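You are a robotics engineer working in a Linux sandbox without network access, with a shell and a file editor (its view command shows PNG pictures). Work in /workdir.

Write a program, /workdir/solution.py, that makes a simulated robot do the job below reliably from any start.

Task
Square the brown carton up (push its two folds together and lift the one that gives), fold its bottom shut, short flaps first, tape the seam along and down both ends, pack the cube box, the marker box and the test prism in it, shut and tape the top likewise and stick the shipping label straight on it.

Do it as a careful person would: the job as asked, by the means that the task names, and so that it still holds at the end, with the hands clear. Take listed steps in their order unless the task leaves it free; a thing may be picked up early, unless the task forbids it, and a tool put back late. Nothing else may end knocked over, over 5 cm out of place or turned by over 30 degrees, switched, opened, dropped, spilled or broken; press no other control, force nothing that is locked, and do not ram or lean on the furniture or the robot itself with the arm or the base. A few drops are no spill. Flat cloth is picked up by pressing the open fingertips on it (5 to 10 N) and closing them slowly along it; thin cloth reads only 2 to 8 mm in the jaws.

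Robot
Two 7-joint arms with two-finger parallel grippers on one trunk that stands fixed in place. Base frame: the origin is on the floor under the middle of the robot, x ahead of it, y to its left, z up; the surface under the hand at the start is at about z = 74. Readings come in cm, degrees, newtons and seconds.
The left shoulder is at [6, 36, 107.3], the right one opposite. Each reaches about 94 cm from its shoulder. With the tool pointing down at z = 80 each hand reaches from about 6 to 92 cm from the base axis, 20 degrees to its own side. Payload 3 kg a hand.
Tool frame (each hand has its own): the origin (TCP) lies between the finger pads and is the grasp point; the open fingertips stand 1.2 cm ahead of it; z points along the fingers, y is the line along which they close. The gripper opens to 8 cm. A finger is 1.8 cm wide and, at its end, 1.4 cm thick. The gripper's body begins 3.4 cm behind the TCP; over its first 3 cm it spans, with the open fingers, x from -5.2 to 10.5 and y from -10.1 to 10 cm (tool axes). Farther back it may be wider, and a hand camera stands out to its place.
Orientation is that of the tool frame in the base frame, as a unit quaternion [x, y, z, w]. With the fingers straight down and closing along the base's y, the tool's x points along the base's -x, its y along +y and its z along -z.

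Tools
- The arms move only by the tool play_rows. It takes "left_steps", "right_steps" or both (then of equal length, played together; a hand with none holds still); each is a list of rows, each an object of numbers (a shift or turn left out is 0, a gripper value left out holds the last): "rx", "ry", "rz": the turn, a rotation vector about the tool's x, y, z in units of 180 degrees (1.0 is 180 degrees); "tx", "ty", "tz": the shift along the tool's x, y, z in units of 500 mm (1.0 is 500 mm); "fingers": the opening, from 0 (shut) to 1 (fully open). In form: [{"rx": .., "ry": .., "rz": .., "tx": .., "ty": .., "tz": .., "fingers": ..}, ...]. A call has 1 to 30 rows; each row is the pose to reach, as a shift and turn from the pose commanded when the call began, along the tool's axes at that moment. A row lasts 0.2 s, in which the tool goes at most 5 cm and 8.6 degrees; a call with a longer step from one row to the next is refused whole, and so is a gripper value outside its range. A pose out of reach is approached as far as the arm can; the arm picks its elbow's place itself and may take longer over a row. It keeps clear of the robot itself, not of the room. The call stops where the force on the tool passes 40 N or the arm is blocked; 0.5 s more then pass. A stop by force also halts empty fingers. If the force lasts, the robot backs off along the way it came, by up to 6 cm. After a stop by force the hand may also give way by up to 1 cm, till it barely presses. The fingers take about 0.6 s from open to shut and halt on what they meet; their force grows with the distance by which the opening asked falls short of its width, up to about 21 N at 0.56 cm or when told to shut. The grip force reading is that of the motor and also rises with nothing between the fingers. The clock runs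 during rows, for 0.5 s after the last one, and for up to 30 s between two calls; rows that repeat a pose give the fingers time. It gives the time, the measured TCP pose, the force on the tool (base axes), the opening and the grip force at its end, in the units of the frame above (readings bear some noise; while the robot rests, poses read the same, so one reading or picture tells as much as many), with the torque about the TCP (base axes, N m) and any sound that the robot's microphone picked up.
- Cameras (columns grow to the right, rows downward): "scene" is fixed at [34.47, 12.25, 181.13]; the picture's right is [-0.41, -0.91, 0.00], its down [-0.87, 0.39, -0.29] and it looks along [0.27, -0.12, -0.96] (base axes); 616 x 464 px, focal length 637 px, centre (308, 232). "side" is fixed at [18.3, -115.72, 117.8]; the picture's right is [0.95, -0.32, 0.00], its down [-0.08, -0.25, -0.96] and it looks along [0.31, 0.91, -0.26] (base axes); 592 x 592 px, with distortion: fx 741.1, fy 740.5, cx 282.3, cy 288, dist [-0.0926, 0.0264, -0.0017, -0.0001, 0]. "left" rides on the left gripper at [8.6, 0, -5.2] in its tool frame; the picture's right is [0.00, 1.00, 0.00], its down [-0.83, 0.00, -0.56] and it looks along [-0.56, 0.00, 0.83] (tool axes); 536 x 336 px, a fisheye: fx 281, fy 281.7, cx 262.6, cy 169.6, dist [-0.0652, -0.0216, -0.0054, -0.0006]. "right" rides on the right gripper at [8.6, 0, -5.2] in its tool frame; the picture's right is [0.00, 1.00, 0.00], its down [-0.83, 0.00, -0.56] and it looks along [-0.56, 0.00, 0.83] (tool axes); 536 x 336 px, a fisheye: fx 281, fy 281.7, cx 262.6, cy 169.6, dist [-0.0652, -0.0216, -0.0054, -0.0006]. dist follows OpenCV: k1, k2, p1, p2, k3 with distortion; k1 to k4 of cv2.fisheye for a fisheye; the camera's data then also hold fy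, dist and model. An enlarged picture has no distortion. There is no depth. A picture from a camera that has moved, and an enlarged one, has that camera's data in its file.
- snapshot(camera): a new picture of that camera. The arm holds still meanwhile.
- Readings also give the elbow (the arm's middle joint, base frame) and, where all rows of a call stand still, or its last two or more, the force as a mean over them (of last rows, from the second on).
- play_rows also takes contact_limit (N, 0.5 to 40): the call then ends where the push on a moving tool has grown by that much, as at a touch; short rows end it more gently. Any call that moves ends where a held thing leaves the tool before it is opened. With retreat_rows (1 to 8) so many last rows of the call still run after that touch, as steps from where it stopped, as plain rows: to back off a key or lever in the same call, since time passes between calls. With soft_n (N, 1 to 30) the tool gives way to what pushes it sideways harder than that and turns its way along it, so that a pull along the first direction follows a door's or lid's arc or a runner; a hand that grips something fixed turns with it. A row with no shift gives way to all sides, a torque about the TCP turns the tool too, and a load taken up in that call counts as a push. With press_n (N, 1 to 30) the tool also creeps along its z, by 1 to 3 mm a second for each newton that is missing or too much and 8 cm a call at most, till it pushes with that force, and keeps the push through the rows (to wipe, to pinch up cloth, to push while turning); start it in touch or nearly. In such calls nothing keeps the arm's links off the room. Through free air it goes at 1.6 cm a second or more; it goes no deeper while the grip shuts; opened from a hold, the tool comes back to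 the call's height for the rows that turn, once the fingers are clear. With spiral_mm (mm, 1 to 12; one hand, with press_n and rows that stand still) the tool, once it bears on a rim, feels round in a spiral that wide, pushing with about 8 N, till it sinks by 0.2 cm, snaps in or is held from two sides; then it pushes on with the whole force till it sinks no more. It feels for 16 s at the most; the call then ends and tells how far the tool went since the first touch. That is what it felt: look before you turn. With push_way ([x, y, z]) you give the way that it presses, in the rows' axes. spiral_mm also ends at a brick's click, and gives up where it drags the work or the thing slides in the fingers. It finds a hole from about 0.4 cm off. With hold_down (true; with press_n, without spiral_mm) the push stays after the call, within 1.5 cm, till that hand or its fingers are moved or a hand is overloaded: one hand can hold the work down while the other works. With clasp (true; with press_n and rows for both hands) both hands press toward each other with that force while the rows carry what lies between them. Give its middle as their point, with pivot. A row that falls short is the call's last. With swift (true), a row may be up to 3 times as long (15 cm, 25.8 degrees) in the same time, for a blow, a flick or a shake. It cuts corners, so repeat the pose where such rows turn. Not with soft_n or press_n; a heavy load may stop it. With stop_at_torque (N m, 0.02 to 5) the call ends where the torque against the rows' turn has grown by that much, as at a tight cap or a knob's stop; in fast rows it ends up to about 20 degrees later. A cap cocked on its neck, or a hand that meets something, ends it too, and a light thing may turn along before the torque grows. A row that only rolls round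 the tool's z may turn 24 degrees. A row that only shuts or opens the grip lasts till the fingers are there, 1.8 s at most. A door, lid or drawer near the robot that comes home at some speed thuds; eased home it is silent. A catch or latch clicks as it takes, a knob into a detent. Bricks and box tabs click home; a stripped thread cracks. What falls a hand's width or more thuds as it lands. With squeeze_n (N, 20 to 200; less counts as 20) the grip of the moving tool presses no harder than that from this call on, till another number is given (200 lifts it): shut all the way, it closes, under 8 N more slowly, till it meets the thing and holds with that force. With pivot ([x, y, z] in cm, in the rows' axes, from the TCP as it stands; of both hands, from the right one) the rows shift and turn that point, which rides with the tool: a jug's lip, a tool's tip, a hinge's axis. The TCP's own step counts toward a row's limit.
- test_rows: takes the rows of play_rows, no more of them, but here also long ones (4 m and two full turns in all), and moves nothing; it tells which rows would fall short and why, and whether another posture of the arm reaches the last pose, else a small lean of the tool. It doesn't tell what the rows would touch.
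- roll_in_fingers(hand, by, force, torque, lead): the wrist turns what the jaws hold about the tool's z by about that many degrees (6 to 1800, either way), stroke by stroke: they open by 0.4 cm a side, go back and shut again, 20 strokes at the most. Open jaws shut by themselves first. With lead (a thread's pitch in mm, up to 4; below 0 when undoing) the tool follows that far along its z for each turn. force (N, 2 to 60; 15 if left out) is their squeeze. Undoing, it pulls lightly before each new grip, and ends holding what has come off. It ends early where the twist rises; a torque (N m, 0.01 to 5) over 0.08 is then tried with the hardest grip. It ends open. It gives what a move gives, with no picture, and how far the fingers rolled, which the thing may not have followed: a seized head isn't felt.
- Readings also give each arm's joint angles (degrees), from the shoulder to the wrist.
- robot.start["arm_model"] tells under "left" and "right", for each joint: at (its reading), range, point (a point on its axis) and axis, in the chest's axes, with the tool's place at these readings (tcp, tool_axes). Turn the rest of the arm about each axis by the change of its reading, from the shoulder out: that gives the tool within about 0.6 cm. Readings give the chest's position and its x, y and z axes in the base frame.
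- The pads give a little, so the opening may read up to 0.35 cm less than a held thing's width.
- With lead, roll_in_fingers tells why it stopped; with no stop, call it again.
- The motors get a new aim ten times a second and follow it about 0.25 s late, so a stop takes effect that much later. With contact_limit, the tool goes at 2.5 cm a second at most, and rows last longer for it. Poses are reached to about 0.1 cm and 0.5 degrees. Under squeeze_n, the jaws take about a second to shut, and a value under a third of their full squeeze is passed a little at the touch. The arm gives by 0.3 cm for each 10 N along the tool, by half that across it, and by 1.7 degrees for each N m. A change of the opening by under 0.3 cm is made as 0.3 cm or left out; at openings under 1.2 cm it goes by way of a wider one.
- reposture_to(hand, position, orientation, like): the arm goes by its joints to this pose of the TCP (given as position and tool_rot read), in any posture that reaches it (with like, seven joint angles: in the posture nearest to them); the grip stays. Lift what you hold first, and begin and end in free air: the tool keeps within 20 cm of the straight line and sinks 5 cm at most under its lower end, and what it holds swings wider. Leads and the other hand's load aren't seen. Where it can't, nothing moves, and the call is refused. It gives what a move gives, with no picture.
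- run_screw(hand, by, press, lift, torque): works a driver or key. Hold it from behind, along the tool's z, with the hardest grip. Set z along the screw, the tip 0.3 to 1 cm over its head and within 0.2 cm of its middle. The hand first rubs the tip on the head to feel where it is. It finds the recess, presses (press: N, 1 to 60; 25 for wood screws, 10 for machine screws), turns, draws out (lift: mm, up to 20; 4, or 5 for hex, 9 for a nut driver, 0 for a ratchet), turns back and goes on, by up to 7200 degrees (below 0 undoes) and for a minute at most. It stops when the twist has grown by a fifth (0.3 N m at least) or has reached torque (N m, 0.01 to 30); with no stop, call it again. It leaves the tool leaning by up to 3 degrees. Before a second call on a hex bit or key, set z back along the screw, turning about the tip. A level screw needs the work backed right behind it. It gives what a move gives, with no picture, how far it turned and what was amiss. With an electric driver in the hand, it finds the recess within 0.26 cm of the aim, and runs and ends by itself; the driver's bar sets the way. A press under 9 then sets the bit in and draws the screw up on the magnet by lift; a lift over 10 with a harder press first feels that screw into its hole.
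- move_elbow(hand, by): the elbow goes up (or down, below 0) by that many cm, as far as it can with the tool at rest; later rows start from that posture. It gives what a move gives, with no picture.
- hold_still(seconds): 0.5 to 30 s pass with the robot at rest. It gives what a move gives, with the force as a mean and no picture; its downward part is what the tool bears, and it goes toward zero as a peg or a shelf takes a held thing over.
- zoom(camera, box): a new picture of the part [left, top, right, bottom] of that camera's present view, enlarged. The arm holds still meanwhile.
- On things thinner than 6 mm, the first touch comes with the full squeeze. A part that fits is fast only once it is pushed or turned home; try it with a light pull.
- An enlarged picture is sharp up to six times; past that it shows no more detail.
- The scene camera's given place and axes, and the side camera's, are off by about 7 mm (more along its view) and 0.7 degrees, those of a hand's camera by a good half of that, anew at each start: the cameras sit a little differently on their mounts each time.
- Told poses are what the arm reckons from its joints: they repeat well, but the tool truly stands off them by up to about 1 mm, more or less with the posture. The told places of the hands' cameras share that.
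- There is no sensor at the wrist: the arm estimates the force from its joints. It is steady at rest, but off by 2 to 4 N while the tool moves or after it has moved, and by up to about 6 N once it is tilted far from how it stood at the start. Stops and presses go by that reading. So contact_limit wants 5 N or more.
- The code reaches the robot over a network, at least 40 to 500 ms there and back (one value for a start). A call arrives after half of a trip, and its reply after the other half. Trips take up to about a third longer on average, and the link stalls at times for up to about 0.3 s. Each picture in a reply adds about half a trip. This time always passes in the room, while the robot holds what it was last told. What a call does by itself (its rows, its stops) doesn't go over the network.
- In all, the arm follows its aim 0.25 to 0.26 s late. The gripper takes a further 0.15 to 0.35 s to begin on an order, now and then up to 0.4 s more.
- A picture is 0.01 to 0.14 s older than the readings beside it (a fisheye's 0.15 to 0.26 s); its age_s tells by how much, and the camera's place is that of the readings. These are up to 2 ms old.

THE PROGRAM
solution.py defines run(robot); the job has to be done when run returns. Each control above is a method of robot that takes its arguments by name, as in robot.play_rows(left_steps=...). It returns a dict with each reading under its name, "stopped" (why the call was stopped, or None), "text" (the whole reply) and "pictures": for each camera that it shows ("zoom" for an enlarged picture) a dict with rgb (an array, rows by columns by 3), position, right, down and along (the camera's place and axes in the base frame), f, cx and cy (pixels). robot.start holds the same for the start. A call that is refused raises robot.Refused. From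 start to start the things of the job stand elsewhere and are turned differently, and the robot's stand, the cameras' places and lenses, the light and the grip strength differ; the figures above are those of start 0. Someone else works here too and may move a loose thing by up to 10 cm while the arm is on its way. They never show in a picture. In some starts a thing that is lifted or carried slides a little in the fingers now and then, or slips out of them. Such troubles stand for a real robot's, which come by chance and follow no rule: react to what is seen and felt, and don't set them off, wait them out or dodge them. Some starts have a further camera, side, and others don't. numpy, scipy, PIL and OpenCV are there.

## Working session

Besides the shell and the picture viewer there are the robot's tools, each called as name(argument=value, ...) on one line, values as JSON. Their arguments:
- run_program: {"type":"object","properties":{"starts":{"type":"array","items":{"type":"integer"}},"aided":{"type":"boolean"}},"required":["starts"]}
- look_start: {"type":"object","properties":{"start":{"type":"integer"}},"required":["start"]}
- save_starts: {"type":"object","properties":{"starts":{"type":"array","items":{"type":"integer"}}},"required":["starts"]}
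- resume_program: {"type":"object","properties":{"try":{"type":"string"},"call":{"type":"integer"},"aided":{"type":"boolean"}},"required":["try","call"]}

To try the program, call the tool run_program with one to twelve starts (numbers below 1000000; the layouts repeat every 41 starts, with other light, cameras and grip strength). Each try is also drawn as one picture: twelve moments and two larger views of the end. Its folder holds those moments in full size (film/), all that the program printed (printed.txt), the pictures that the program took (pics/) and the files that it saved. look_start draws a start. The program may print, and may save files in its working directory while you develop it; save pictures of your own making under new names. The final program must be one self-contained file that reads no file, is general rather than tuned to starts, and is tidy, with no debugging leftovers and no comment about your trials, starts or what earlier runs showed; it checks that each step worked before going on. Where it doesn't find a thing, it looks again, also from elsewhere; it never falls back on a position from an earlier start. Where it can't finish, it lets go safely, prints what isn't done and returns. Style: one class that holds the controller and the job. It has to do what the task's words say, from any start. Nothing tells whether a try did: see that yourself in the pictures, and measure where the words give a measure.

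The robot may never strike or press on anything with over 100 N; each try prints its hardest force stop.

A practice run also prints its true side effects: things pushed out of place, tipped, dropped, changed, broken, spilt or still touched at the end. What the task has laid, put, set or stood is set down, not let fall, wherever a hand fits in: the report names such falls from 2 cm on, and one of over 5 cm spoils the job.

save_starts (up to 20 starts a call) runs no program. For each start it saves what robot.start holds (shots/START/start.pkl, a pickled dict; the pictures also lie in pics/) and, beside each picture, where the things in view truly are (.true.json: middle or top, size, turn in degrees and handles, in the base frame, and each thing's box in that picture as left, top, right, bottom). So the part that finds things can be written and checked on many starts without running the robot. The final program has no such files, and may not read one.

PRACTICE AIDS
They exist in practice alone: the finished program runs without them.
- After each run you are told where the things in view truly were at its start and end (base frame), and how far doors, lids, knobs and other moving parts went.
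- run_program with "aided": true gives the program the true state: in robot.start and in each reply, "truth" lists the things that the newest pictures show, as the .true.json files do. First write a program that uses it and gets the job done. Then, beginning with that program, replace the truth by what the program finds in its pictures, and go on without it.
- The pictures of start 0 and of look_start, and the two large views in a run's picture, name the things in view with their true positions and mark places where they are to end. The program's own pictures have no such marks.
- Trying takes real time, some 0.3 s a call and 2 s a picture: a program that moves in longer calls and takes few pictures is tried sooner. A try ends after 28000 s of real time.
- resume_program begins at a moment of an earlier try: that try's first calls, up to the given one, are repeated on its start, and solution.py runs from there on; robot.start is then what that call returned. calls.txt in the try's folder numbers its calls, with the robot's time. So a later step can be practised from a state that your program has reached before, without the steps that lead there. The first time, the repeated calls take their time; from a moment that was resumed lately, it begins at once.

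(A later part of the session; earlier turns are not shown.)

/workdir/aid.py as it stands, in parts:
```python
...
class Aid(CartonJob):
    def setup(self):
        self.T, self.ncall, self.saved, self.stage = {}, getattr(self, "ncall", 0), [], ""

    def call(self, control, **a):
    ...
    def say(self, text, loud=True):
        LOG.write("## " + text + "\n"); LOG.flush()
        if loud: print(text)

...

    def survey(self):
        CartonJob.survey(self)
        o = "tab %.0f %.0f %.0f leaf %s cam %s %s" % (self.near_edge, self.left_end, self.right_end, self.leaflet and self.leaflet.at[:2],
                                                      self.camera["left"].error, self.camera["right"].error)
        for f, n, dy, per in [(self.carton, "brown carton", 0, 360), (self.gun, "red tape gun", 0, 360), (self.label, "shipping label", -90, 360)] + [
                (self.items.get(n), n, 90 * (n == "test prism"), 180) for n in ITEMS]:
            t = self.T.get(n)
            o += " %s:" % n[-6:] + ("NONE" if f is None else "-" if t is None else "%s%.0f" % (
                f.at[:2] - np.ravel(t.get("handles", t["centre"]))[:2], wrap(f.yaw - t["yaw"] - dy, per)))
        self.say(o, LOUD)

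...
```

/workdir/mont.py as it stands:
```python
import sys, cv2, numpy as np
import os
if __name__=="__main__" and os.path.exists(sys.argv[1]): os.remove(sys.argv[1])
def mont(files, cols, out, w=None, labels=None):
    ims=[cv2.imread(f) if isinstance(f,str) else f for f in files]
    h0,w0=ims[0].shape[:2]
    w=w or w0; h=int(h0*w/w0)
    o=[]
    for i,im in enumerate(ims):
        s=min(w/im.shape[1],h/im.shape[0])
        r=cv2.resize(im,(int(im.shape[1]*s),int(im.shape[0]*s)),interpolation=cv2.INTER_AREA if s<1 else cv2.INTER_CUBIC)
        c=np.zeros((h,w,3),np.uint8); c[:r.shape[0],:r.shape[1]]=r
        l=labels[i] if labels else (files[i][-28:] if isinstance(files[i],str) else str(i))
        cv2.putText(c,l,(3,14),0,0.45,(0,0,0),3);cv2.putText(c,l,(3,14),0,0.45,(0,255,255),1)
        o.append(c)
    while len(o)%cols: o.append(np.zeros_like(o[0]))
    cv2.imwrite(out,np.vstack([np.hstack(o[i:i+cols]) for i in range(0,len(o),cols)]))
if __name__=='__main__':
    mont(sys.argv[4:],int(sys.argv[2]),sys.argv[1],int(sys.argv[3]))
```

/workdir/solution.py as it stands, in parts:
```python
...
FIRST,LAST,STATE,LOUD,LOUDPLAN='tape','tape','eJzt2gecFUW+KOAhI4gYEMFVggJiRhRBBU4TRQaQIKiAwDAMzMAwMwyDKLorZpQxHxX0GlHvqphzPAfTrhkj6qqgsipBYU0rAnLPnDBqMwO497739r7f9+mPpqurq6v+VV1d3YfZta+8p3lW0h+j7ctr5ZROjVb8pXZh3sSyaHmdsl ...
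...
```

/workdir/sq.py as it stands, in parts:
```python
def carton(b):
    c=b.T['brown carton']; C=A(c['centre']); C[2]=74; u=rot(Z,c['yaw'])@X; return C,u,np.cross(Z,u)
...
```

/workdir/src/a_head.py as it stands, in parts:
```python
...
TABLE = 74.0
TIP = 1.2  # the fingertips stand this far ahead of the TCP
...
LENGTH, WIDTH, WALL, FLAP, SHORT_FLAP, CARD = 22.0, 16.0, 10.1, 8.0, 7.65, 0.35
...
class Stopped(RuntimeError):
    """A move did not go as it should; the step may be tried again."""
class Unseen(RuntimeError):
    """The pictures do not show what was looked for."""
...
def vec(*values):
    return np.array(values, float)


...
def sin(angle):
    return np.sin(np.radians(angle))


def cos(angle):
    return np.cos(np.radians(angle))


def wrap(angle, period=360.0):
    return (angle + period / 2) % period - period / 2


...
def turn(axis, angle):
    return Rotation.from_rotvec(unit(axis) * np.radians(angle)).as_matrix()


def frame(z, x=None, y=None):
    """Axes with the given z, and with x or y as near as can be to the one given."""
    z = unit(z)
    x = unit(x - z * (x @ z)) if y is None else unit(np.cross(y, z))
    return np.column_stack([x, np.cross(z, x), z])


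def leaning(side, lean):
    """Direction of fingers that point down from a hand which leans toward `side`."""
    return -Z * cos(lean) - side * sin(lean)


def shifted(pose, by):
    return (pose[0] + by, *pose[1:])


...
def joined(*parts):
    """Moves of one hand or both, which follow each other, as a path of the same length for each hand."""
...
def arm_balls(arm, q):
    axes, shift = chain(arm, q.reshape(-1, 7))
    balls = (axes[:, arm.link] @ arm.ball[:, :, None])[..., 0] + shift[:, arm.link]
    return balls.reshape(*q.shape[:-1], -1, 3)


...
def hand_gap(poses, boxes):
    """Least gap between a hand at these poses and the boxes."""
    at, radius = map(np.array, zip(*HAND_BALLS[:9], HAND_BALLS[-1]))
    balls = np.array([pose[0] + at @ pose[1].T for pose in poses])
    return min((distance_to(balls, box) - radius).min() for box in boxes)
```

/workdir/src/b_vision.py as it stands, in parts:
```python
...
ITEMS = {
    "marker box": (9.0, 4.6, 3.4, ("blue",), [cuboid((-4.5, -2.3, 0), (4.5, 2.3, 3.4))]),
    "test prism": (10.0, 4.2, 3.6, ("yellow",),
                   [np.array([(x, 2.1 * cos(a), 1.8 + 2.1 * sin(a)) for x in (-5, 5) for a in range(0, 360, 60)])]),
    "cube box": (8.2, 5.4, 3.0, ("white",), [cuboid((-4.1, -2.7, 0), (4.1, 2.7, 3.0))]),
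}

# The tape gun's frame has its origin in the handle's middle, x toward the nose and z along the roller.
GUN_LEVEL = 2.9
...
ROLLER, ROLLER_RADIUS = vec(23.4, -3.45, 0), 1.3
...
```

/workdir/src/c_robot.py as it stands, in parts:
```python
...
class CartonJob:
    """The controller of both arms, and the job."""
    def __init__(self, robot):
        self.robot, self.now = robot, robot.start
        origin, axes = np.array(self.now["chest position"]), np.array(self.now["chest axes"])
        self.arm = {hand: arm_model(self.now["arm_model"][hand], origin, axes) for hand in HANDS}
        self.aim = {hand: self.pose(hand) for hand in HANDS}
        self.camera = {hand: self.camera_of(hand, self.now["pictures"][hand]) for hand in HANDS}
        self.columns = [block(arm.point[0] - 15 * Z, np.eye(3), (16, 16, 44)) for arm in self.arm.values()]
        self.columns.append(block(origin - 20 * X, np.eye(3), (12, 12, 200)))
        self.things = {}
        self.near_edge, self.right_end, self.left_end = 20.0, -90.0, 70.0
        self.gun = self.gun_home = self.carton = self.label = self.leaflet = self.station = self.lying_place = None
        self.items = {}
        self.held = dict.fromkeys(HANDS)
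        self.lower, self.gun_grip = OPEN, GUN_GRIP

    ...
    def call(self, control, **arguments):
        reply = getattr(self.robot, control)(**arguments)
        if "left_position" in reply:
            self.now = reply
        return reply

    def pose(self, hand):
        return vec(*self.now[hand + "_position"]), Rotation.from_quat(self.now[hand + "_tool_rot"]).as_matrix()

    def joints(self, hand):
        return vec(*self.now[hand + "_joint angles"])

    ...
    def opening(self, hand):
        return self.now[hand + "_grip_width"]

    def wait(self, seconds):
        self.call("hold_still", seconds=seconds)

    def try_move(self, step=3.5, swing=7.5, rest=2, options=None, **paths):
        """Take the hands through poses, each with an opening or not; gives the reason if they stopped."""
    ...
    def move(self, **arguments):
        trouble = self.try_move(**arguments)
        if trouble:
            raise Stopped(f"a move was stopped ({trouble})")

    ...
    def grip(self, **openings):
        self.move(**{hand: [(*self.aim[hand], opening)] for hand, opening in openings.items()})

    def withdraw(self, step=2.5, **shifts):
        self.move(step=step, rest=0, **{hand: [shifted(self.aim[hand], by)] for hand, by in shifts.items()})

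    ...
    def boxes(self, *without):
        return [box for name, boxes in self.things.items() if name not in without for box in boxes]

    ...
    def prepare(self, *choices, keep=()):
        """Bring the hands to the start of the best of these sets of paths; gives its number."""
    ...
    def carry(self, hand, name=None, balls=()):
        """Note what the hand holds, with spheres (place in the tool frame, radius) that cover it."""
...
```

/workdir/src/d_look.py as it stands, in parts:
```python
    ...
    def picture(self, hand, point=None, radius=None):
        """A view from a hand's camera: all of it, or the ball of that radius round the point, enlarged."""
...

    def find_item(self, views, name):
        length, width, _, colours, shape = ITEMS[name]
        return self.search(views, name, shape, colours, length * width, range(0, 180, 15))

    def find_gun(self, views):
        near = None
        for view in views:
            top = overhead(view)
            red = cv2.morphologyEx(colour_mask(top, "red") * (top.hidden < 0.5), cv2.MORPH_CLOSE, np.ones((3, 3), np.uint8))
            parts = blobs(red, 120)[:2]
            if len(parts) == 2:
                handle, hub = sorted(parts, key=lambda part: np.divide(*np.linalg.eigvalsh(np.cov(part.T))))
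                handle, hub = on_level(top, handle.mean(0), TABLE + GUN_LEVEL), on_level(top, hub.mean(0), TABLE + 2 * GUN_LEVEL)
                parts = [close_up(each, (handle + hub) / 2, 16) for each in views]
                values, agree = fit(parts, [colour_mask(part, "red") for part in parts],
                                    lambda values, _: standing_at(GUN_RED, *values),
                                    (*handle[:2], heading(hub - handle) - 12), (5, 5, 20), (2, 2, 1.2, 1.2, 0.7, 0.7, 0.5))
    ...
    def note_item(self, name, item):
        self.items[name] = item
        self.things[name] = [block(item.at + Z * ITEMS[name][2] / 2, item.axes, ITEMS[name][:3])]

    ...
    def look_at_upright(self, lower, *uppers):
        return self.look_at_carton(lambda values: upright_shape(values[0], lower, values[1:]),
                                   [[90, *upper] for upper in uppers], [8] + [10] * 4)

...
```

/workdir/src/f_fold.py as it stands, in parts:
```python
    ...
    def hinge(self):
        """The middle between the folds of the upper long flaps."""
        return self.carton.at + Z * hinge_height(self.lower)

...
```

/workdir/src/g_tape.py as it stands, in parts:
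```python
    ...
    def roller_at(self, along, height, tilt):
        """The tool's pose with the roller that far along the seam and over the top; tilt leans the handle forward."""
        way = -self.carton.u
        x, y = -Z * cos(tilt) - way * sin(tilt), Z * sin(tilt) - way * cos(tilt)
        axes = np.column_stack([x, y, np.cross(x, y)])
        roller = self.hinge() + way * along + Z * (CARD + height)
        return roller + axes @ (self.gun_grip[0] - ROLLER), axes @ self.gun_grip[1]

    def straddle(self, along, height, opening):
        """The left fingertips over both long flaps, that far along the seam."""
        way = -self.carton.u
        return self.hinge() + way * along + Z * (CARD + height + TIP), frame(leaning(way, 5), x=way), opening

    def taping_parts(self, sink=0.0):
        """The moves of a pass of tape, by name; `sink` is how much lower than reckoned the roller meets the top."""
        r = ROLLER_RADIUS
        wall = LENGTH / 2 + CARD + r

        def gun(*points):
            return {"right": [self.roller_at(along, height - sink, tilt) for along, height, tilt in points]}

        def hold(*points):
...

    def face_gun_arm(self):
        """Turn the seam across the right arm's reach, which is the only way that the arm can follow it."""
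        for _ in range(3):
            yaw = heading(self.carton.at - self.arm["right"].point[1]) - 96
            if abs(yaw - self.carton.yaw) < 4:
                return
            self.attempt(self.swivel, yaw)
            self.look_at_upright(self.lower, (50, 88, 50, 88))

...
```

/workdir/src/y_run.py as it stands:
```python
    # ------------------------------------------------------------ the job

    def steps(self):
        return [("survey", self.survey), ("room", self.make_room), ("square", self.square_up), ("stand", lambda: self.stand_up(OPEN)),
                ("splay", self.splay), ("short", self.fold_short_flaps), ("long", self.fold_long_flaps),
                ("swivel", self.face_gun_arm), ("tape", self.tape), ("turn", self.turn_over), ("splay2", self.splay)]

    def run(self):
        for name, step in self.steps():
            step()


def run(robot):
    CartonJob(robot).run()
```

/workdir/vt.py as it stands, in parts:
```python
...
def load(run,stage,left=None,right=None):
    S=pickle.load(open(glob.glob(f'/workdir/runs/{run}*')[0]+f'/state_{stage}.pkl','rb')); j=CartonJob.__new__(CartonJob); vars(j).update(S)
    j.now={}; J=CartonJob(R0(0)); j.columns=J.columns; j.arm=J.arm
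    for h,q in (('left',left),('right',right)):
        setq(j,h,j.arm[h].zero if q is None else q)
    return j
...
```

View /workdir/v/a.png

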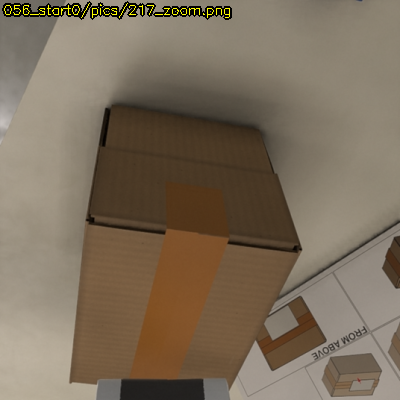

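```bash
cd /workdir; python - <<'EOF'
p='src/c_robot.py'; s=open(p).read()
s=s.replace("""            self.now = reply
        return reply
""","""            self.now = reply
        self.sounds += re.findall(r"\\w+", " ".join(re.findall(r"heard: (.*)", reply["text"])))
        return reply
""")
s=s.replace("""        self.items = {}
""","""        self.items, self.sounds = {}, []
""")
open(p,'w').write(s)
p='src/g_tape.py'; s=open(p).read()
a=s.index("    def taping_parts"); b=s.index("    def face_gun_arm")
s=s[:a]+'''    def taping_parts(self, sink=0.0, firm=0.0):
        """The moves of a pass of tape, by name.

        `sink` is how much lower than reckoned the roller meets the top, `firm` how much deeper it aims into the card.
        """
        r, edge = ROLLER_RADIUS, LENGTH / 2 + CARD
        wall, top, first, second = edge + r, r - 0.4 - firm / 3, -edge - r + 0.9 + firm, edge + r - 1.15 - firm

        def gun(*points):
            return {"right": [self.roller_at(along, height - sink, tilt) for along, height, tilt in points]}

        def hold(*points):
            return {"left": [self.straddle(*point) for point in points]}

        def aside(height, out):
            u, v = self.carton.u, self.carton.v
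            axes = turn(v, -45) @ frame(leaning(v, 36), x=v)
            corner = axes @ (0.9, 1.4 * np.sign(-axes[2, 1]), TIP)
            return self.hinge() - 8 * u + v * (7 + out) + Z * (CARD + height) - corner, axes, 0

        return {
            "above": {**hold((9.3, 10, 7.5)), **gun((-wall - 5, 6, 0))},
            "close": hold((9.3, 5, 7.5), (9.3, 2, 7.5), (9.3, 0.3, 5)),
            "hold": hold((9.3, -0.8, 5)),
            "lower": gun((-wall - 3, -3, -30), (-wall - 1.2, -5.8, -47)),
            "first end": gun((first, -5.8, -47), (first, -0.5, -47), (-wall + 0.7, r + 0.6, -47)),
            "over": gun((-wall + 1, r + 0.7, -3), (-10.4, r + 0.7, -3)),
            "touch": gun((-10.4, r - 1.2, -3)),
            "first half": gun((-10.4, top, -3), (0.5, top, -3)),
            "change": {"left": [self.straddle(10.5, 3, 5), shifted(self.straddle(15, 5, 0), 10 * self.carton.v), aside(4, 4), aside(1, 0)]},
            "steady": {"left": [aside(-1.05, 0)]},
            "second half": gun((0.5, top, -3), (10, top, -3)),
            "round": gun((11, r - 0.3, 3), *((edge + (r - 0.5) * sin(a), (r - 0.5) * cos(a), a * 76 / 90) for a in (30, 60, 90))),
            "second end": gun((second, -0.5, 76), (second, -5.3, 76)),
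            "cut": gun((wall - 0.6, -5, 60), (wall - 0.6, -4.5, 42), (wall - 0.3, -4.5, 34)),
            "leave": gun((wall + 3, -4, 34), (wall + 6, 6, 20)),
            "let go": {"left": [aside(4, 3), aside(12, 6)]},
        }

    def roll_on(self, name, sink, back):
        """Lay a stretch of tape; unless the tape is heard to run, go back by those moves and press harder."""
        for firm in (0, 0.5, 1):
            self.sounds.clear()
            self.move(step=0.55, swing=4, **self.taping_parts(sink, firm)[name])
            if "rip" in self.sounds:
                return
            self.move(step=1, swing=4, right=[self.roller_at(along, height - sink, tilt) for along, height, tilt in back])
        raise RuntimeError(f"the tape does not take on the {name}")

    def lay_tape(self):
        """One pass: up the first end, along the seam and down the other end, where the tape is cut."""
        parts, wall, clear = self.taping_parts(), LENGTH / 2 + CARD + ROLLER_RADIUS + 1, ROLLER_RADIUS + 0.5

        def play(*moves):
            for name, step in moves:
                self.move(step=step, swing=4, **parts[name])

        self.prepare(joined(*parts.values()))
        play(("close", 0.8), ("hold", 0.4), ("lower", 1.5))
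        self.roll_on("first end", 0, [(-wall, clear, -47), (-wall, -5.8, -47)])
        play(("over", 0.6))
        self.try_move(step=0.12, rest=0, options={"contact_limit": 7}, **parts["touch"])
        sink = self.roller_at(-10.4, ROLLER_RADIUS - 0.2, -3)[0][2] - self.pose("right")[0][2]
        parts = self.taping_parts(sink)
        play(("hold", 0.4))
        self.roll_on("first half", sink, [(0.5, clear, -3), (-10.4, clear, -3)])
        play(("change", 2), ("steady", 0.4))
        self.roll_on("second half", sink, [(10, clear, -3), (0.5, clear, -3)])
        play(("round", 0.6))
        self.roll_on("second end", sink, [(wall, -5.3, 76), (wall, 0, 76)])
        play(("cut", 0.5), ("leave", 1.5), ("let go", 2))

'''+s[b:]
open(p,'w').write(s)
p='aid.py'; s=open(p).read()
s=s.replace('''getattr(self, "ncall", 0), [], ""''','''getattr(self, "ncall", 0), [], ""
        self.sounds = []''')
open(p,'w').write(s)
EOF
./mk first=tape last=splay2 from=052_start0:swivel plans
```

```text
resume 052_start0 call 130
```

resume_program(try="052_start0", call=130, aided=true)

```text
start 0: the program ran to its end; ended at 590 s after 89 calls; force stops 0; side effects: none; picture: runs/057_start0/film.png
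truly, at the start (base frame, cm): brown carton middle [59.2, -11.2, 74.2], turned -86.0 degrees; cube box middle [45.8, 42.3, 75.5], turned -3.0 degrees; brown carton inside top [54.8, -11.6, 82.3], turned -86.0 degrees; marker box middle [51.3, 20.2, 75.7], turned 110.0 degrees; test prism middle [58.3, 35.9, 75.8], turned 150.0 degrees; shipping label middle [71.8, 23.9, 81.5], turned -61.0 degrees; brown carton left bottom flap middle [50.3, -8.9, 74.8], turned to 0.0 degrees (shut 90.0, open 0.0); brown carton front bottom flap middle [50.1, -11.9, 74.2], turned to 0.0 degrees (shut 90.0, open 0.0); brown carton left wall middle [59.0, -8.2, 74.8], turned to 2.0 degrees (shut 90.0, open 0.0); brown carton back bottom flap middle [51.3, -27.9, 75.1], turned to 0.0 degrees (shut 90.0, open 0.0); brown carton back wall middle [60.4, -27.2, 75.1], turned to 178.0 degrees (shut 90.0, open 0.0); brown carton right bottom flap middle [51.9, -30.8, 74.5], turned to -0.0 degrees (shut 90.0, open 0.0); brown carton right wall middle [60.7, -30.2, 74.5], turned to 2.0 degrees (shut 90.0, open 0.0); brown carton left top flap middle [67.7, -7.6, 74.8], turned to 0.0 degrees (shut 90.0, open 0.0); brown carton front top flap middle [68.3, -10.5, 74.2], turned to 0.0 degrees (shut 90.0, open 0.0); brown carton back top flap middle [69.5, -26.5, 75.1], turned to 0.0 degrees (shut 90.0, open 0.0)
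truly, at the end (base frame, cm): brown carton middle [59.5, -6.7, 79.2], turned -40.0 degrees; cube box middle [45.8, 42.3, 75.5], turned -3.0 degrees; brown carton inside top [54.2, -12.9, 74.8], turned -40.0 degrees; marker box middle [51.3, 20.2, 75.7], turned 110.0 degrees; test prism middle [58.3, 35.9, 75.8], turned 150.0 degrees; shipping label middle [71.8, 23.9, 81.5], turned -61.0 degrees; brown carton left top flap middle [45.7, -5.7, 88.0], turned to -0.0 degrees (shut 90.0, open 0.0); brown carton back top flap middle [47.0, -21.4, 87.2], turned to -45.1 degrees (shut 90.0, open 0.0); brown carton front top flap middle [61.3, -4.5, 87.2], turned to -44.7 degrees (shut 90.0, open 0.0); brown carton right top flap middle [62.7, -20.2, 88.0], turned to 0.0 degrees (shut 90.0, open 0.0); brown carton left wall middle [45.7, -5.7, 79.2], turned to 89.7 degrees (shut 90.0, open 0.0); brown carton back wall middle [48.9, -19.2, 79.2], turned to 90.3 degrees (shut 90.0, open 0.0)
truly, parts that move: brown carton left bottom flap turns from 90 (shut) to 0 (open) degrees: 0 at the start, 0 to 90 on the way, 89.8 at the end; brown carton front bottom flap turns from 90 (shut) to 0 (open) degrees: 0 at the start, 0 to 90.3 on the way, 90.1 at the end; brown carton left wall turns from 90 (shut) to 0 (open) degrees: 2 at the start, 2 to 89.7 on the way, 89.7 at the end; brown carton back bottom flap turns from 90 (shut) to 0 (open) degrees: 0 at the start, 0 to 90.3 on the way, 90 at the end; brown carton back wall turns from 90 (shut) to 0 (open) degrees: 178 at the start, 90.3 to 178 on the way, 90.3 at the end; brown carton right bottom flap turns from 90 (shut) to 0 (open) degrees: -0 at the start, -0 to 90 on the way, 89.8 at the end; brown carton right wall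 turns from 90 (shut) to 0 (open) degrees: 2 at the start, 2 to 89.7 on the way, 89.7 at the end; brown carton left top flap turns from 90 (shut) to 0 (open) degrees: 0 at the start, 0 to 0 on the way, -0 at the end
costs [18]
! 147 stopped in row 13 (right hand): the force on the tool changed by as much as was asked; the commanded pose now lies on the row's line, as far along as the tool got 
saw [ 53.9 -10.8] y-68.7 o90.0 f[85. 90. 91. 90.] s0.88 | C[46.2, -13.9, 87.1] y-69 t90 I[53.8, -10.9, 91.6] w[89.7] b90,90,90,90 t0,0,-,-0 
== tape call 176 t 494 cpu 3
saw [ 54.2 -13.7] y-35.3 o91.0 f[] s0.95 | C[54.0, -13.8, 90.5] y-35 t180 I[56.5, -10.1, 82.4] w[89.7] b90,-,-,90 t-0,0,1,-0 
saw [ 54.2 -13. ] y-41.0 o90.5 f[ 3.  0. -0. -0.] s0.94 | C[59.4, -6.9, 79.2] y-40 t90 I[54.1, -13.1, 74.8] w[89.7] b-,-,-,- t-1,0,1,-0 
== turn call 209 t 566 cpu 3
saw [ 54.3 -12.8] y-40.9 o90.6 f[-43.   1. -45.  -1.] s0.90 | C[59.5, -6.7, 79.2] y-40 t90 I[54.2, -12.9, 74.8] w[89.7] b-,-,-,- t-45,0,-45,-0 
== splay2 call 219 t 589 cpu 1
```

```bash
cd /workdir; grep -v '^## plan' runs/057_start0/log.txt | sed -n '16,33p;48,100p' | sed 's/q\[[^]]*\]//g' | cut -c1-190
```

```text
146 play t396 l[50.4 -2.3 93.7] F[-0.2  2.9 17.9] g4.88  r[ 59.  -24.8 112.8] F[3.3 2.8 0.1] g2.20  !None ['heard: rip']
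147 play t399 l[50.4 -2.3 93.7] F[0.1 1.1 3.2] g5.00  r[ 59.  -24.8 111.7] F[2.4 3.7 1.6] g2.20  !stopped in row 13 (right hand): the force on the tool changed by as much as was asked; the c
## ! 147 stopped in row 13 (right hand): the force on the tool changed by as much as was asked; the commanded pose now lies on the row's line, as far along as the tool got 
148 play t401 l[50.4 -2.3 93.7] F[ 0.1  2.4 16.9] g5.00  r[ 59.  -24.8 111.7] F[2.5 3.8 0.7] g2.20 
149 play t406 l[50.4 -2.3 93.7] F[-0.1  2.  16.7] g5.00  r[ 55.  -14.6 111.7] F[2.6 2.4 9.6] g2.20  !None ['heard: rip, rip, rip']
150 play t413 l[60.1  2.2 98.6] F[-2.   2.  -0.7] g0.00  r[ 55.  -14.6 111.7] F[1.9 4.1 9.6] g2.20 
151 play t416 l[57.3 -0.8 95.5] F[0.4 0.5 0. ] g0.00  r[ 55.  -14.6 111.7] F[2.4 3.7 8.6] g2.20 
152 play t418 l[57.3 -0.8 94. ] F[-2.2  1.8 14.7] g0.00  r[ 55.  -14.6 111.7] F[2.7 4.1 8. ] g2.20 
153 play t423 l[57.3 -0.7 94. ] F[-1.6  1.9 16.3] g0.00  r[ 51.4  -5.8 111.7] F[ 3.2  1.3 11.6] g2.20  !None ['heard: rip, rip, rip']
154 play t430 l[57.4 -0.8 94. ] F[-0.4  1.2 16.4] g0.00  r[ 45.1   9.5 108. ] F[1.4 4.5 1.2] g2.24 
155 play t435 l[57.4 -0.8 94. ] F[-0.3  1.2 16.4] g0.00  r[42.6 16.  99.9] F[2.6 3.4 2.5] g2.26 
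156 play t438 l[57.4 -0.8 94. ] F[ 0.4  0.  16.4] g0.00  r[42.6 15.6 94.7] F[0. 8. 1.] g2.32  !None ['heard: rip, rip']
157 play t445 l[57.4 -0.8 94. ] F[ 1.1 -1.7 15. ] g0.00  r[ 46.    7.3 104.8] F[ 1.2  3.  -1.5] g2.30 
158 play t446 l[57.4 -0.8 94. ] F[ 0.3 -0.4 15.7] g0.00  r[ 46.    7.3 104.8] F[ 1.4  2.8 -1.6] g2.30 
159 play t449 l[57.4 -0.8 94. ] F[-0.  -0.1 15.9] g0.00  r[ 45.3   9.1 116.7] F[2.5 4.1 0. ] g2.20  !None ['heard: snap']
160 play t452 l[ 62.9   1.5 106.5] F[-0.8  1.4 -0.7] g0.00  r[ 45.4   9.1 116.6] F[2.6 4.6 0.1] g2.20 
161 repo t454 l[ 62.9   1.5 106.5] F[ 0.7  1.3 -0.8] g0.00  r[ 31.7  13.2 122. ] F[ 3.   4.  -1.1] g2.20 
162 repo t457 l[ 62.9   1.5 106.5] F[ 0.6  1.6 -1.4] g0.00  r[ 47.7 -13.  139.3] F[ 1.8  3.6 -1.7] g2.20 
177 repo t498 l[ 42.4   0.8 109.6] F[0.5 0.6 0.8] g0.00  r[ 39.7 -36.  115. ] F[0.6 0.  1.7] g5.49 
178 repo t500 l[ 42.9  -4.2 100.1] F[-0.6  1.7  1.1] g0.00  r[ 39.7 -36.  115. ] F[0.4 1.1 0.8] g5.49 
179 repo t502 l[ 42.9  -4.1 100.1] F[0.  0.9 0.5] g0.00  r[ 45.7 -22.7 113.7] F[2.  3.8 2.6] g5.49 
180 repo t505 l[ 42.9  -4.1 100.1] F[0.8 1.6 0.2] g0.00  r[ 48.9 -23.6  98.1] F[4.  2.7 4.7] g5.49 
181 play t507 l[43.4 -5.3 93. ] F[-1.3  1.7  1.1] g8.00  r[ 48.5 -22.5  91.2] F[3.3 3.2 4.4] g8.00 
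182 play t509 l[43.8 -6.1 93. ] F[-4.8 12.   2.6] g8.00  r[ 48.2 -21.8  91.2] F[ 8.1 -6.7  4.2] g8.00 
183 play t516 l[50. -6. 96.] F[-9.2  8.1 -0.2] g8.00  r[ 60.6 -18.6  97. ] F[ 7.7 -7.4  0.9] g8.00 
184 play t519 l[50.7 -4.5 91. ] F[-8.6  5.7  0.1] g8.00  r[ 62.8 -15.4  92.6] F[ 9.7 -7.2 -0.7] g8.00 
185 play t521 l[50.7 -4.6 90. ] F[-10.8   7.7   3.6] g8.00  r[ 62.8 -15.5  91.6] F[10.2 -6.6  0.2] g8.00 
186 play t522 l[49.5 -3.7 90.1] F[-1.3  0.3  0.5] g8.00  r[ 63.9 -16.1  91.5] F[-0.4 -0.4 -0.2] g8.00 
187 play t523 l[49.  -3.3 97.1] F[-0.7  1.3 -0.5] g8.00  r[ 64.6 -16.5  98.6] F[ 1.1 -0.4 -0.5] g8.00 
188 repo t527 l[ 41.5   2.7 103.3] F[ 1.1 -0.1  0.4] g8.00  r[ 64.6 -16.5  98.6] F[ 0.7 -0.8 -0.1] g8.00 
189 repo t529 l[ 39.7  10.  115. ] F[-1.1  0.9  0.6] g8.00  r[ 64.6 -16.5  98.6] F[-0.5 -1.2  0.5] g8.00 
190 repo t532 l[ 39.6  10.  115. ] F[-1.   0.6  0.1] g8.00  r[ 54.5 -30.5 109.1] F[2.  1.1 0.3] g8.00 
191 repo t534 l[ 39.6  10.  115. ] F[-0.6  0.9  0.8] g8.00  r[ 39.7 -36.  114.9] F[0.9 0.6 0.8] g8.00 
192 hold t535 l[ 39.7  10.  115. ] F[-0.8  0.8  0.8] g8.00  r[ 39.7 -36.  114.9] F[1.  0.5 0.7] g8.00 
## saw [ 54.2 -13.7] y-35.3 o91.0 f[] s0.95 | C[54.0, -13.8, 90.5] y-35 t180 I[56.5, -10.1, 82.4] w[89.7] b90,-,-,90 t-0,0,1,-0 
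195 repo t539 l[ 39.6  10.  115. ] F[0.  0.8 0.8] g8.00  r[ 52.5 -46.1 112.4] F[-0.3  1.1  2.7] g8.00 
196 repo t542 l[ 39.6  10.  115. ] F[-2.   0.7  0.9] g8.00  r[ 44.7 -26.6  96.3] F[3.2 4.7 4.4] g8.00 
197 play t544 l[ 39.7  10.  115. ] F[ 0.3 -0.3  0.8] g8.00  r[ 47.6 -22.8  90.5] F[3.1 2.9 4. ] g4.50 
198 play t546 l[ 39.6  10.  115. ] F[ 0.4 -0.3  0.9] g8.00  r[ 47.5 -22.8  90.7] F[4.2 2.7 6.7] g0.93 
199 play t552 l[ 39.6  10.  115. ] F[0.1 0.7 0.9] g8.00  r[59.2 -6.8 92.1] F[-0.5 -0.9  0.1] g0.32 
200 play t553 l[ 39.7  10.  115. ] F[0.1 0.6 0.8] g8.00  r[59.2 -6.8 92.1] F[-0.5 -0.7  0.1] g0.32 
201 play t555 l[ 39.7  10.  115. ] F[0.1 0.6 0.8] g8.00  r[59.2 -6.8 90.6] F[-0.6  0.7  0.6] g0.32 
202 play t557 l[ 39.7  10.  115. ] F[0.1 0.6 0.8] g8.00  r[59.2 -6.8 90.6] F[-0.5  0.7  1.1] g3.02 
203 play t558 l[ 39.7  10.  115. ] F[0.1 0.4 1. ] g8.00  r[59.2 -6.8 97.7] F[0.3 0.6 0.4] g3.02 
204 repo t559 l[ 39.7  10.  115. ] F[-0.1  0.2  0.8] g8.00  r[59.2 -6.7 97.7] F[0.7 0.5 0.8] g3.02 
205 repo t562 l[ 39.6  10.  115. ] F[-0.7  0.7  0.4] g8.00  r[ 51.7 -27.9 116.8] F[-0.1  2.4  1.6] g3.02 
206 repo t565 l[ 39.7  10.  115. ] F[-0.8  1.2 -0.5] g8.00  r[ 39.7 -36.  115. ] F[0.1 1.6 2.7] g3.02 
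207 hold t566 l[ 39.7  10.  115. ] F[-0.8  1.4 -0.5] g8.00  r[ 39.7 -36.  115. ] F[0.1 1.7 2.6] g3.02 
## saw [ 54.2 -13. ] y-41.0 o90.5 f[ 3.  0. -0. -0.] s0.94 | C[59.4, -6.9, 79.2] y-40 t90 I[54.1, -13.1, 74.8] w[89.7] b-,-,-,- t-1,0,1,-0 
## == turn call 209 t 566 cpu 3
210 repo t570 l[58.3 -8.2 99.1] F[-0.5  1.2  1.6] g8.00  r[ 39.7 -36.  115. ] F[0.7 0.1 1.4] g3.02 
211 repo t573 l[58.3 -8.1 99.2] F[-0.9  1.5  0.9] g8.00  r[ 48.4 -19.6  99. ] F[1.6 1.7 3. ] g3.02 
212 play t575 l[58.4 -8.1 92.2] F[-0.5  1.   1.6] g0.00  r[ 50.1 -17.8  92.4] F[0.3 0.8 2.1] g0.00 
213 play t579 l[63.2 -2.6 85.9] F[0.4 0.9 6.3] g0.00  r[ 45.3 -23.3  85.8] F[-0.2 -0.4  4.8] g0.00 
214 play t583 l[60.3 -6.  99.8] F[1.3 1.  0.2] g0.00  r[ 47.9 -20.2 100. ] F[-0.2  0.4 -0.1] g0.00 
215 repo t586 l[ 39.6  10.  115. ] F[0.5 0.6 0.6] g0.00  r[ 47.9 -20.2 100. ] F[0.  1.4 0.2] g0.00 
216 repo t588 l[ 39.6  10.  115. ] F[1.2 0.5 0.4] g0.00  r[ 39.6 -35.9 115. ] F[0.9 1.9 0.9] g0.00 
217 hold t589 l[ 39.7  10.  115. ] F[1.3 0.5 0.5] g0.00  r[ 39.7 -35.9 115. ] F[1.  1.8 1.2] g0.00 
## saw [ 54.3 -12.8] y-40.9 o90.6 f[-43.   1. -45.  -1.] s0.90 | C[59.5, -6.7, 79.2] y-40 t90 I[54.2, -12.9, 74.8] w[89.7] b-,-,-,- t-45,0,-45,-0 
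## == splay2 call 219 t 589 cpu 1
```

```bash
cd /workdir; cat > src/h_pack.py <<'EOF'

    # ------------------------------------------------------------ packing

    def at_item(self, name, end):
        """The tool's pose when it holds the item, with the camera raised over that end (1 or -1) of it."""
        item = self.items[name]
        return item.at + Z * PACKING[name].grip, frame(leaning(-end * item.u, PACKING_LEAN), x=end * item.u)

    def in_carton(self, side, along, height, roll=0.0):
        """The tool's pose in the carton, with the camera raised over the long wall on that side (1 or -1)."""
        carton = self.carton
        camera = side * carton.v
        return (carton.at + carton.u * along + 0.7 * camera + Z * height,
                turn(carton.v, -roll) @ frame(leaning(-camera, PACKING_LEAN), x=camera))

    def look_for_item(self, name):
        """Search the left part of the table from several places."""
        for x, y in ((0, 14), (0, 30), (16, 22), (0, -5)):
            axes = frame(leaning(X, 15), x=-X)
            self.prepare({"left": [(vec(max(self.near_edge + 14, 50) + x, y, TABLE + 34), axes)]})
            self.wait(0.5)
            item = self.find_item([self.picture("left")], name)
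            if item:
                return self.note_item(name, item)
        raise Unseen(f"the {name} is not to be seen")

    def hover_over_item(self, name):
        """Bring the left hand over the item, as it lies now; gives the pose that takes it."""
        for _ in range(5):
            if name not in self.items:
                self.look_for_item(name)
            before = self.items[name]
            ends = sorted((1, -1), key=lambda end: -hand_gap([self.at_item(name, end)], self.boxes(name)))
            ends = ends[:1] + [end for end in ends[1:] if hand_gap([self.at_item(name, end)], self.boxes(name)) > 0.5]
            camera = before.u * ends[self.prepare(*({"left": [shifted(self.at_item(name, end), h * Z) for h in (13, 0)]} for end in ends))]
            self.wait(0.5)
            item = self.find_item([self.picture("left")], name)
            if item is None:
                del self.items[name]
                continue
            self.note_item(name, item)
            if np.linalg.norm(item.at - before.at) < 2 and abs(wrap(item.yaw - before.yaw, 180)) < 15:
                return self.at_item(name, np.sign(item.u @ camera))
        raise Stopped(f"the {name} does not lie still")

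    def take_item(self, name):
        length, width = ITEMS[name][:2]
        grasp = self.hover_over_item(name)
        self.move(step=2.5, left=[(*shifted(grasp, 5 * Z), min(width + 3, 8))])
        self.move(step=0.5, options={"contact_limit": 10}, left=[grasp])
        self.grip(left=0)
        if not -0.8 < self.opening("left") - width < 0.4:
            self.grip(left=8)
            raise Stopped(f"the {name} is not in the hand")
        along = grasp[1].T @ self.items.pop(name).u
        self.carry("left", name, [(along * length * share, 3) for share in (-0.3, 0, 0.3)])
        self.withdraw(left=14 * Z)

    def stowing_path(self, name, side):
        spot = PACKING[name]
        height = spot.floor + spot.grip * cos(spot.roll) + ITEMS[name][1] / 2 * sin(spot.roll) + 0.1
        return [self.in_carton(side, 0, 26), self.in_carton(side, 0, 14), self.in_carton(side, 0, height + 3),
                self.in_carton(side, spot.along, height + 1.5, spot.roll), self.in_carton(side, spot.along, height, spot.roll)]

    def stow_item(self, name):
        """Set the held item down in the carton; the first is then pushed to the end, to make room for the fingers."""
        side = (1, -1)[self.prepare(*({"left": self.stowing_path(name, side)} for side in (1, -1)))]
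        path = self.stowing_path(name, side)
        self.move(step=0.5, swing=3, options={"contact_limit": 15}, left=path[1:-1])
        self.try_move(step=0.3, options={"contact_limit": 8}, left=path[-1:])
        self.grip(left=ITEMS[name][1] + 0.9)
        self.carry("left")
        self.move(step=1, swing=4, left=path[:1:-1])
        if PACKING[name].roll:
            self.move(step=1, swing=4, left=[(*self.in_carton(side, 0, 6.5), 0), self.in_carton(side, -1.6, 6, -13)])
            self.try_move(step=0.4, options={"contact_limit": 8}, left=[self.in_carton(side, -1.6, 3, -13)])
            self.move(step=0.4, swing=2, left=[(*self.in_carton(side, -0.2, 3), 2), (*self.in_carton(side, -0.2, 3), 8)])
            self.move(step=1, left=[(*self.in_carton(side, 0, 3.5), 6)])
        self.move(step=2, left=path[1::-1])

    def pack(self):
        for name in PACKING:
            self.take_item(name)
            self.stow_item(name)
            self.look_at_upright(self.lower, (-45, 0, -45, 0))
EOF
python - <<'EOF'
p='/workdir/src/b_vision.py'; s=open(p).read()
s=s.replace('''# The tape gun's frame has''','''# The items in the order of packing: the height at which each is held, its place along the seam, the height of what
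# it is set on, and the roll of the hand that gets it there past the end walls.
PACKING = {
    "cube box": SimpleNamespace(grip=2.3, along=2.1, floor=CARD, roll=18),
    "marker box": SimpleNamespace(grip=2.6, along=-0.4, floor=CARD, roll=0),
    "test prism": SimpleNamespace(grip=2.0, along=-0.4, floor=CARD + 3.4, roll=0),
}
PACKING_LEAN = 20.0

# The tape gun's frame has''')
open(p,'w').write(s)
p='/workdir/src/y_run.py'; s=open(p).read()
s=s.replace('''("splay2", self.splay)]''','''("splay2", self.splay),
                ("pack", self.pack), ("short2", self.fold_short_flaps), ("long2", self.fold_long_flaps),
                ("swivel2", self.face_gun_arm), ("tape2", self.tape)]''')
open(p,'w').write(s)
p='/workdir/aid.py'; s=open(p).read()
s=s.replace('''    def survey(self):''','''    def find_item(self, views, name):
        f, t = CartonJob.find_item(self, views, name), self.T.get(name)
        if self.stage != "survey":
            self.say("item %s %s true %s" % (name, f and "%s y%.0f s%.2f" % (f.at[:2], f.yaw, f.score), t and (t["centre"], t["yaw"])), LOUD)
        return f

    def true_items(self):
        c = self.carton
        return " ".join("%s%s y%.0f t%s" % (n[:4], (vec(*t["centre"]) - c.at) @ c.axes, wrap(t["yaw"] - c.yaw, 180), t.get("tilt"))
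                        for n, t in self.T.items() if n in ITEMS and t["n"] > self.ncall - 3)

    def stow_item(self, name):
        CartonJob.stow_item(self, name)
        self.call("snapshot", camera="left"); self.say("in carton " + self.true_items(), LOUD)

    def survey(self):''')
open(p,'w').write(s)
EOF
./mk first=pack last=tape2 from=057_start0:splay2 plans
```

```text
resume 057_start0 call 219
```

resume_program(try="057_start0", call=219, aided=true)

```text
start 0: the program ran to its end; ended at 619 s after 11 calls; force stops 0; side effects: parcel cubes is still touched; parcel left top is still touched; picture: runs/058_start0/film.png
truly, at the start (base frame, cm): brown carton middle [59.2, -11.2, 74.2], turned -86.0 degrees; cube box middle [45.8, 42.3, 75.5], turned -3.0 degrees; brown carton inside top [54.8, -11.6, 82.3], turned -86.0 degrees; marker box middle [51.3, 20.2, 75.7], turned 110.0 degrees; test prism middle [58.3, 35.9, 75.8], turned 150.0 degrees; shipping label middle [71.8, 23.9, 81.5], turned -61.0 degrees; brown carton left bottom flap middle [50.3, -8.9, 74.8], turned to 0.0 degrees (shut 90.0, open 0.0); brown carton front bottom flap middle [50.1, -11.9, 74.2], turned to 0.0 degrees (shut 90.0, open 0.0); brown carton left wall middle [59.0, -8.2, 74.8], turned to 2.0 degrees (shut 90.0, open 0.0); brown carton back bottom flap middle [51.3, -27.9, 75.1], turned to 0.0 degrees (shut 90.0, open 0.0); brown carton back wall middle [60.4, -27.2, 75.1], turned to 178.0 degrees (shut 90.0, open 0.0); brown carton right bottom flap middle [51.9, -30.8, 74.5], turned to -0.0 degrees (shut 90.0, open 0.0); brown carton right wall middle [60.7, -30.2, 74.5], turned to 2.0 degrees (shut 90.0, open 0.0); brown carton left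 top flap middle [67.7, -7.6, 74.8], turned to 0.0 degrees (shut 90.0, open 0.0); brown carton front top flap middle [68.3, -10.5, 74.2], turned to 0.0 degrees (shut 90.0, open 0.0); brown carton back top flap middle [69.5, -26.5, 75.1], turned to 0.0 degrees (shut 90.0, open 0.0)
truly, at the end (base frame, cm): brown carton middle [59.5, -6.8, 79.4], turned -41.0 degrees; cube box middle [55.8, -14.1, 79.9], turned -131.0 degrees; brown carton inside top [54.2, -13.0, 74.9], turned -41.0 degrees; marker box middle [51.3, 20.2, 75.7], turned 110.0 degrees; test prism middle [58.3, 35.9, 75.8], turned 150.0 degrees; shipping label middle [71.8, 23.9, 81.5], turned -61.0 degrees; brown carton front bottom flap middle [56.9, -10.0, 74.3], turned to 90.1 degrees (shut 90.0, open 0.0); brown carton back bottom flap middle [51.5, -16.2, 74.3], turned to 90.0 degrees (shut 90.0, open 0.0); brown carton right bottom flap middle [59.6, -17.8, 74.8], turned to 89.8 degrees (shut 90.0, open 0.0); brown carton back wall middle [48.8, -19.2, 79.4], turned to 90.3 degrees (shut 90.0, open 0.0); brown carton right wall middle [62.6, -20.4, 79.5], turned to 89.7 degrees (shut 90.0, open 0.0); brown carton left bottom flap middle [48.8, -8.4, 74.6], turned to 89.8 degrees (shut 90.0, open 0.0); brown carton right top flap middle [62.6, -20.4, 88.3], turned to -1.4 degrees (shut 90.0, open 0.0); brown carton front top flap middle [61.3, -4.6, 87.3], turned to -44.6 degrees (shut 90.0, open 0.0); brown carton left wall middle [45.7, -5.7, 79.2], turned to 89.7 degrees (shut 90.0, open 0.0); brown carton back top flap middle [46.8, -21.4, 87.3], turned to -45.1 degrees (shut 90.0, open 0.0)
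truly, parts that move: brown carton left bottom flap turns from 90 (shut) to 0 (open) degrees: 0 at the start, 0 to 90 on the way, 89.8 at the end; brown carton front bottom flap turns from 90 (shut) to 0 (open) degrees: 0 at the start, 0 to 90.3 on the way, 90.1 at the end; brown carton left wall turns from 90 (shut) to 0 (open) degrees: 2 at the start, 2 to 89.7 on the way, 89.7 at the end; brown carton back bottom flap turns from 90 (shut) to 0 (open) degrees: 0 at the start, 0 to 90.3 on the way, 90 at the end; brown carton back wall turns from 90 (shut) to 0 (open) degrees: 178 at the start, 90.3 to 178 on the way, 90.3 at the end; brown carton right bottom flap turns from 90 (shut) to 0 (open) degrees: -0 at the start, -0 to 90 on the way, 89.8 at the end; brown carton right wall turns from 90 (shut) to 0 (open) degrees: 2 at the start, 2 to 89.7 on the way, 89.7 at the end; brown carton left top flap turns from 90 (shut) to 0 (open) degrees: 0 at the start, 0 to 0 on the way, -0 at the end
item cube box [45.7 42.6] y177 s0.94 true ([45.8, 42.3, 75.5], -3.0)
costs [46 47]
! 230 stopped in row 16 (left hand): the arm was blocked (forearm on something outside); the commanded pose is now the measured one the left forearm leant on something, up to 41 N hardest press of base, trunk or arm so far: 39 N
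FAILED in pack call 230: a move was stopped (stopped in row 16 (left hand): the arm was blocked (forearm on something outside); the commanded pose is now the measured one)
```

```bash
cd /workdir; grep -v '^## plan' runs/058_start0/log.txt | cut -c1-130 | head -20; grep '^## plan' runs/058_start0/log.txt
```

```text
220 repo t592 l[45.7 42.7 89.3] F[-0.4  0.1  1. ] g0.00 q[ 26   4 -34 142  -2  55 -10] r[ 39.7 -35.9 115. ] F[-0.4  1.3  1.6] g0.0
221 hold t593 l[45.7 42.6 89.3] F[-0.4  0.2  0.9] g0.00 q[ 26   4 -34 142  -2  55 -10] r[ 39.7 -36.  115. ] F[-0.4  1.3  1.6] g0.0
## item cube box [45.7 42.6] y177 s0.94 true ([45.8, 42.3, 75.5], -3.0)
223 play t596 l[45.8 42.5 81.3] F[-0.4  1.4  1.7] g8.00 q[ 29  18 -35 142  11  44 -19] r[ 39.7 -36.  115. ] F[-0.6  0.1  1.7] g0.0
224 play t599 l[45.8 42.5 76.3] F[-1.1  1.7  2.7] g8.00 q[ 25  27 -29 140  17  38 -23] r[ 39.7 -36.  115. ] F[-0.3  0.1  1.4] g0.0
225 play t601 l[45.8 42.5 76.3] F[-1.3  1.8  2.7] g5.32 q[ 25  27 -29 140  17  38 -23] r[ 39.7 -36.  115. ] F[-0.3  0.1  1.4] g0.0
226 play t603 l[45.8 42.5 90.3] F[ 0.3  0.3 -0.4] g5.32 q[ 31   3 -39 141  -3  56 -10] r[ 39.7 -35.9 115. ] F[0.3 0.6 1.3] g0.00 q
227 repo t605 l[59.9 20.3 96.1] F[-0.7  1.5  0.7] g5.32 q[ 50  18 -32 114  -4  61 -45] r[ 39.7 -36.  115. ] F[0.  1.3 1.3] g0.00 q
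228 repo t608 l[ 54.8 -12.2 100. ] F[0.7 2.1 1.7] g5.32 q[ 69  32 -24  88  -8  65 -80] r[ 39.7 -36.  115. ] F[-0.1  1.4  1.5] g0.0
## costs [46 47]
229 play t615 l[ 54.8 -12.4  85.2] F[0.4 2.5 1.8] g5.32 q[ 67  44 -22  92  -6  50 -77] r[ 39.7 -36.  115. ] F[0.2 1.5 1.5] g0.00 q
230 play t619 l[ 55.7 -14.1  80.7] F[-1.   1.2 -0.1] g5.32 q[ 69  48 -24  96  -8  31 -68] r[ 39.7 -36.  115. ] F[0.9 1.2 1.3] g0.0
## ! 230 stopped in row 16 (left hand): the arm was blocked (forearm on something outside); the commanded pose is now the measured
## FAILED in pack call 230: a move was stopped (stopped in row 16 (left hand): the arm was blocked (forearm on something outside);
Traceback (most recent call last):
  File "solution.py", line 1837, in run
    step()
    ~~~~^^
  File "solution.py", line 1714, in pack
    self.stow_item(name)
## plan ['left'] 3.4 [array([-83, -45,  86, 158,  92,  42, 104])]
## plan ['left'] 0.6 [array([ 35,   4, -42, 142,  -1,  55, -11])]
## plan ['left'] 46.4 [array([ 72,  33, -28,  88,  -6,  65, -81])]
## plan ['left'] 46.5 [array([33, 28, 10, 91, 17, 62, 83])]
```

View /workdir/runs/058_start0/film/11_620s.png

```text
The path /workdir/runs/058_start0/film/11_620s.png does not exist. Please provide a valid path.
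```

```bash
cd /workdir; cp runs/058_start0/film/11_*.png v/a.png; cat > t1.py <<'EOF'
from vt import *
j=load('057_start0','splay2',left=[69,48,-24,96,-8,31,-68],right=[14,-45,-14,147,-4,72,-54])
arm=j.arm['left']; B=arm_balls(arm,j.joints('left'))
c=j.carton
for i in range(4,22): print(i,(B[i]-c.at)@c.axes,arm.radius[i])
EOF
OMP_NUM_THREADS=1 python t1.py
```

```text
4 [-40.66  -0.03  50.52] 6.2
5 [-42.76 -10.31  47.19] 6.2
6 [-34.12  -7.72  51.96] 6.0
7 [-28.2   -6.76  45.26] 6.0
8 [-23.8   -8.53  38.15] 5.5
9 [-19.32 -11.96  29.53] 4.0
10 [-12.74 -10.89  22.08] 5.0
11 [-10.42  -3.87  25.14] 5.5
12 [-2.98 -8.17 29.39] 5.0
13 [-1.74 -6.18 23.87] 5.0
14 [-30.76  -4.71  40.55] 6.5
15 [-24.5   -4.45  35.81] 6.5
16 [-18.24  -4.19  31.07] 6.5
17 [-0.61 -4.35 18.8 ] 4.5
18 [-6.36 -4.24 17.01] 3.0
19 [-6.43 -2.32 11.39] 3.4
20 [-1.75 -2.28 12.45] 3.4
21 [ 3.13 -2.24 13.56] 3.4
```

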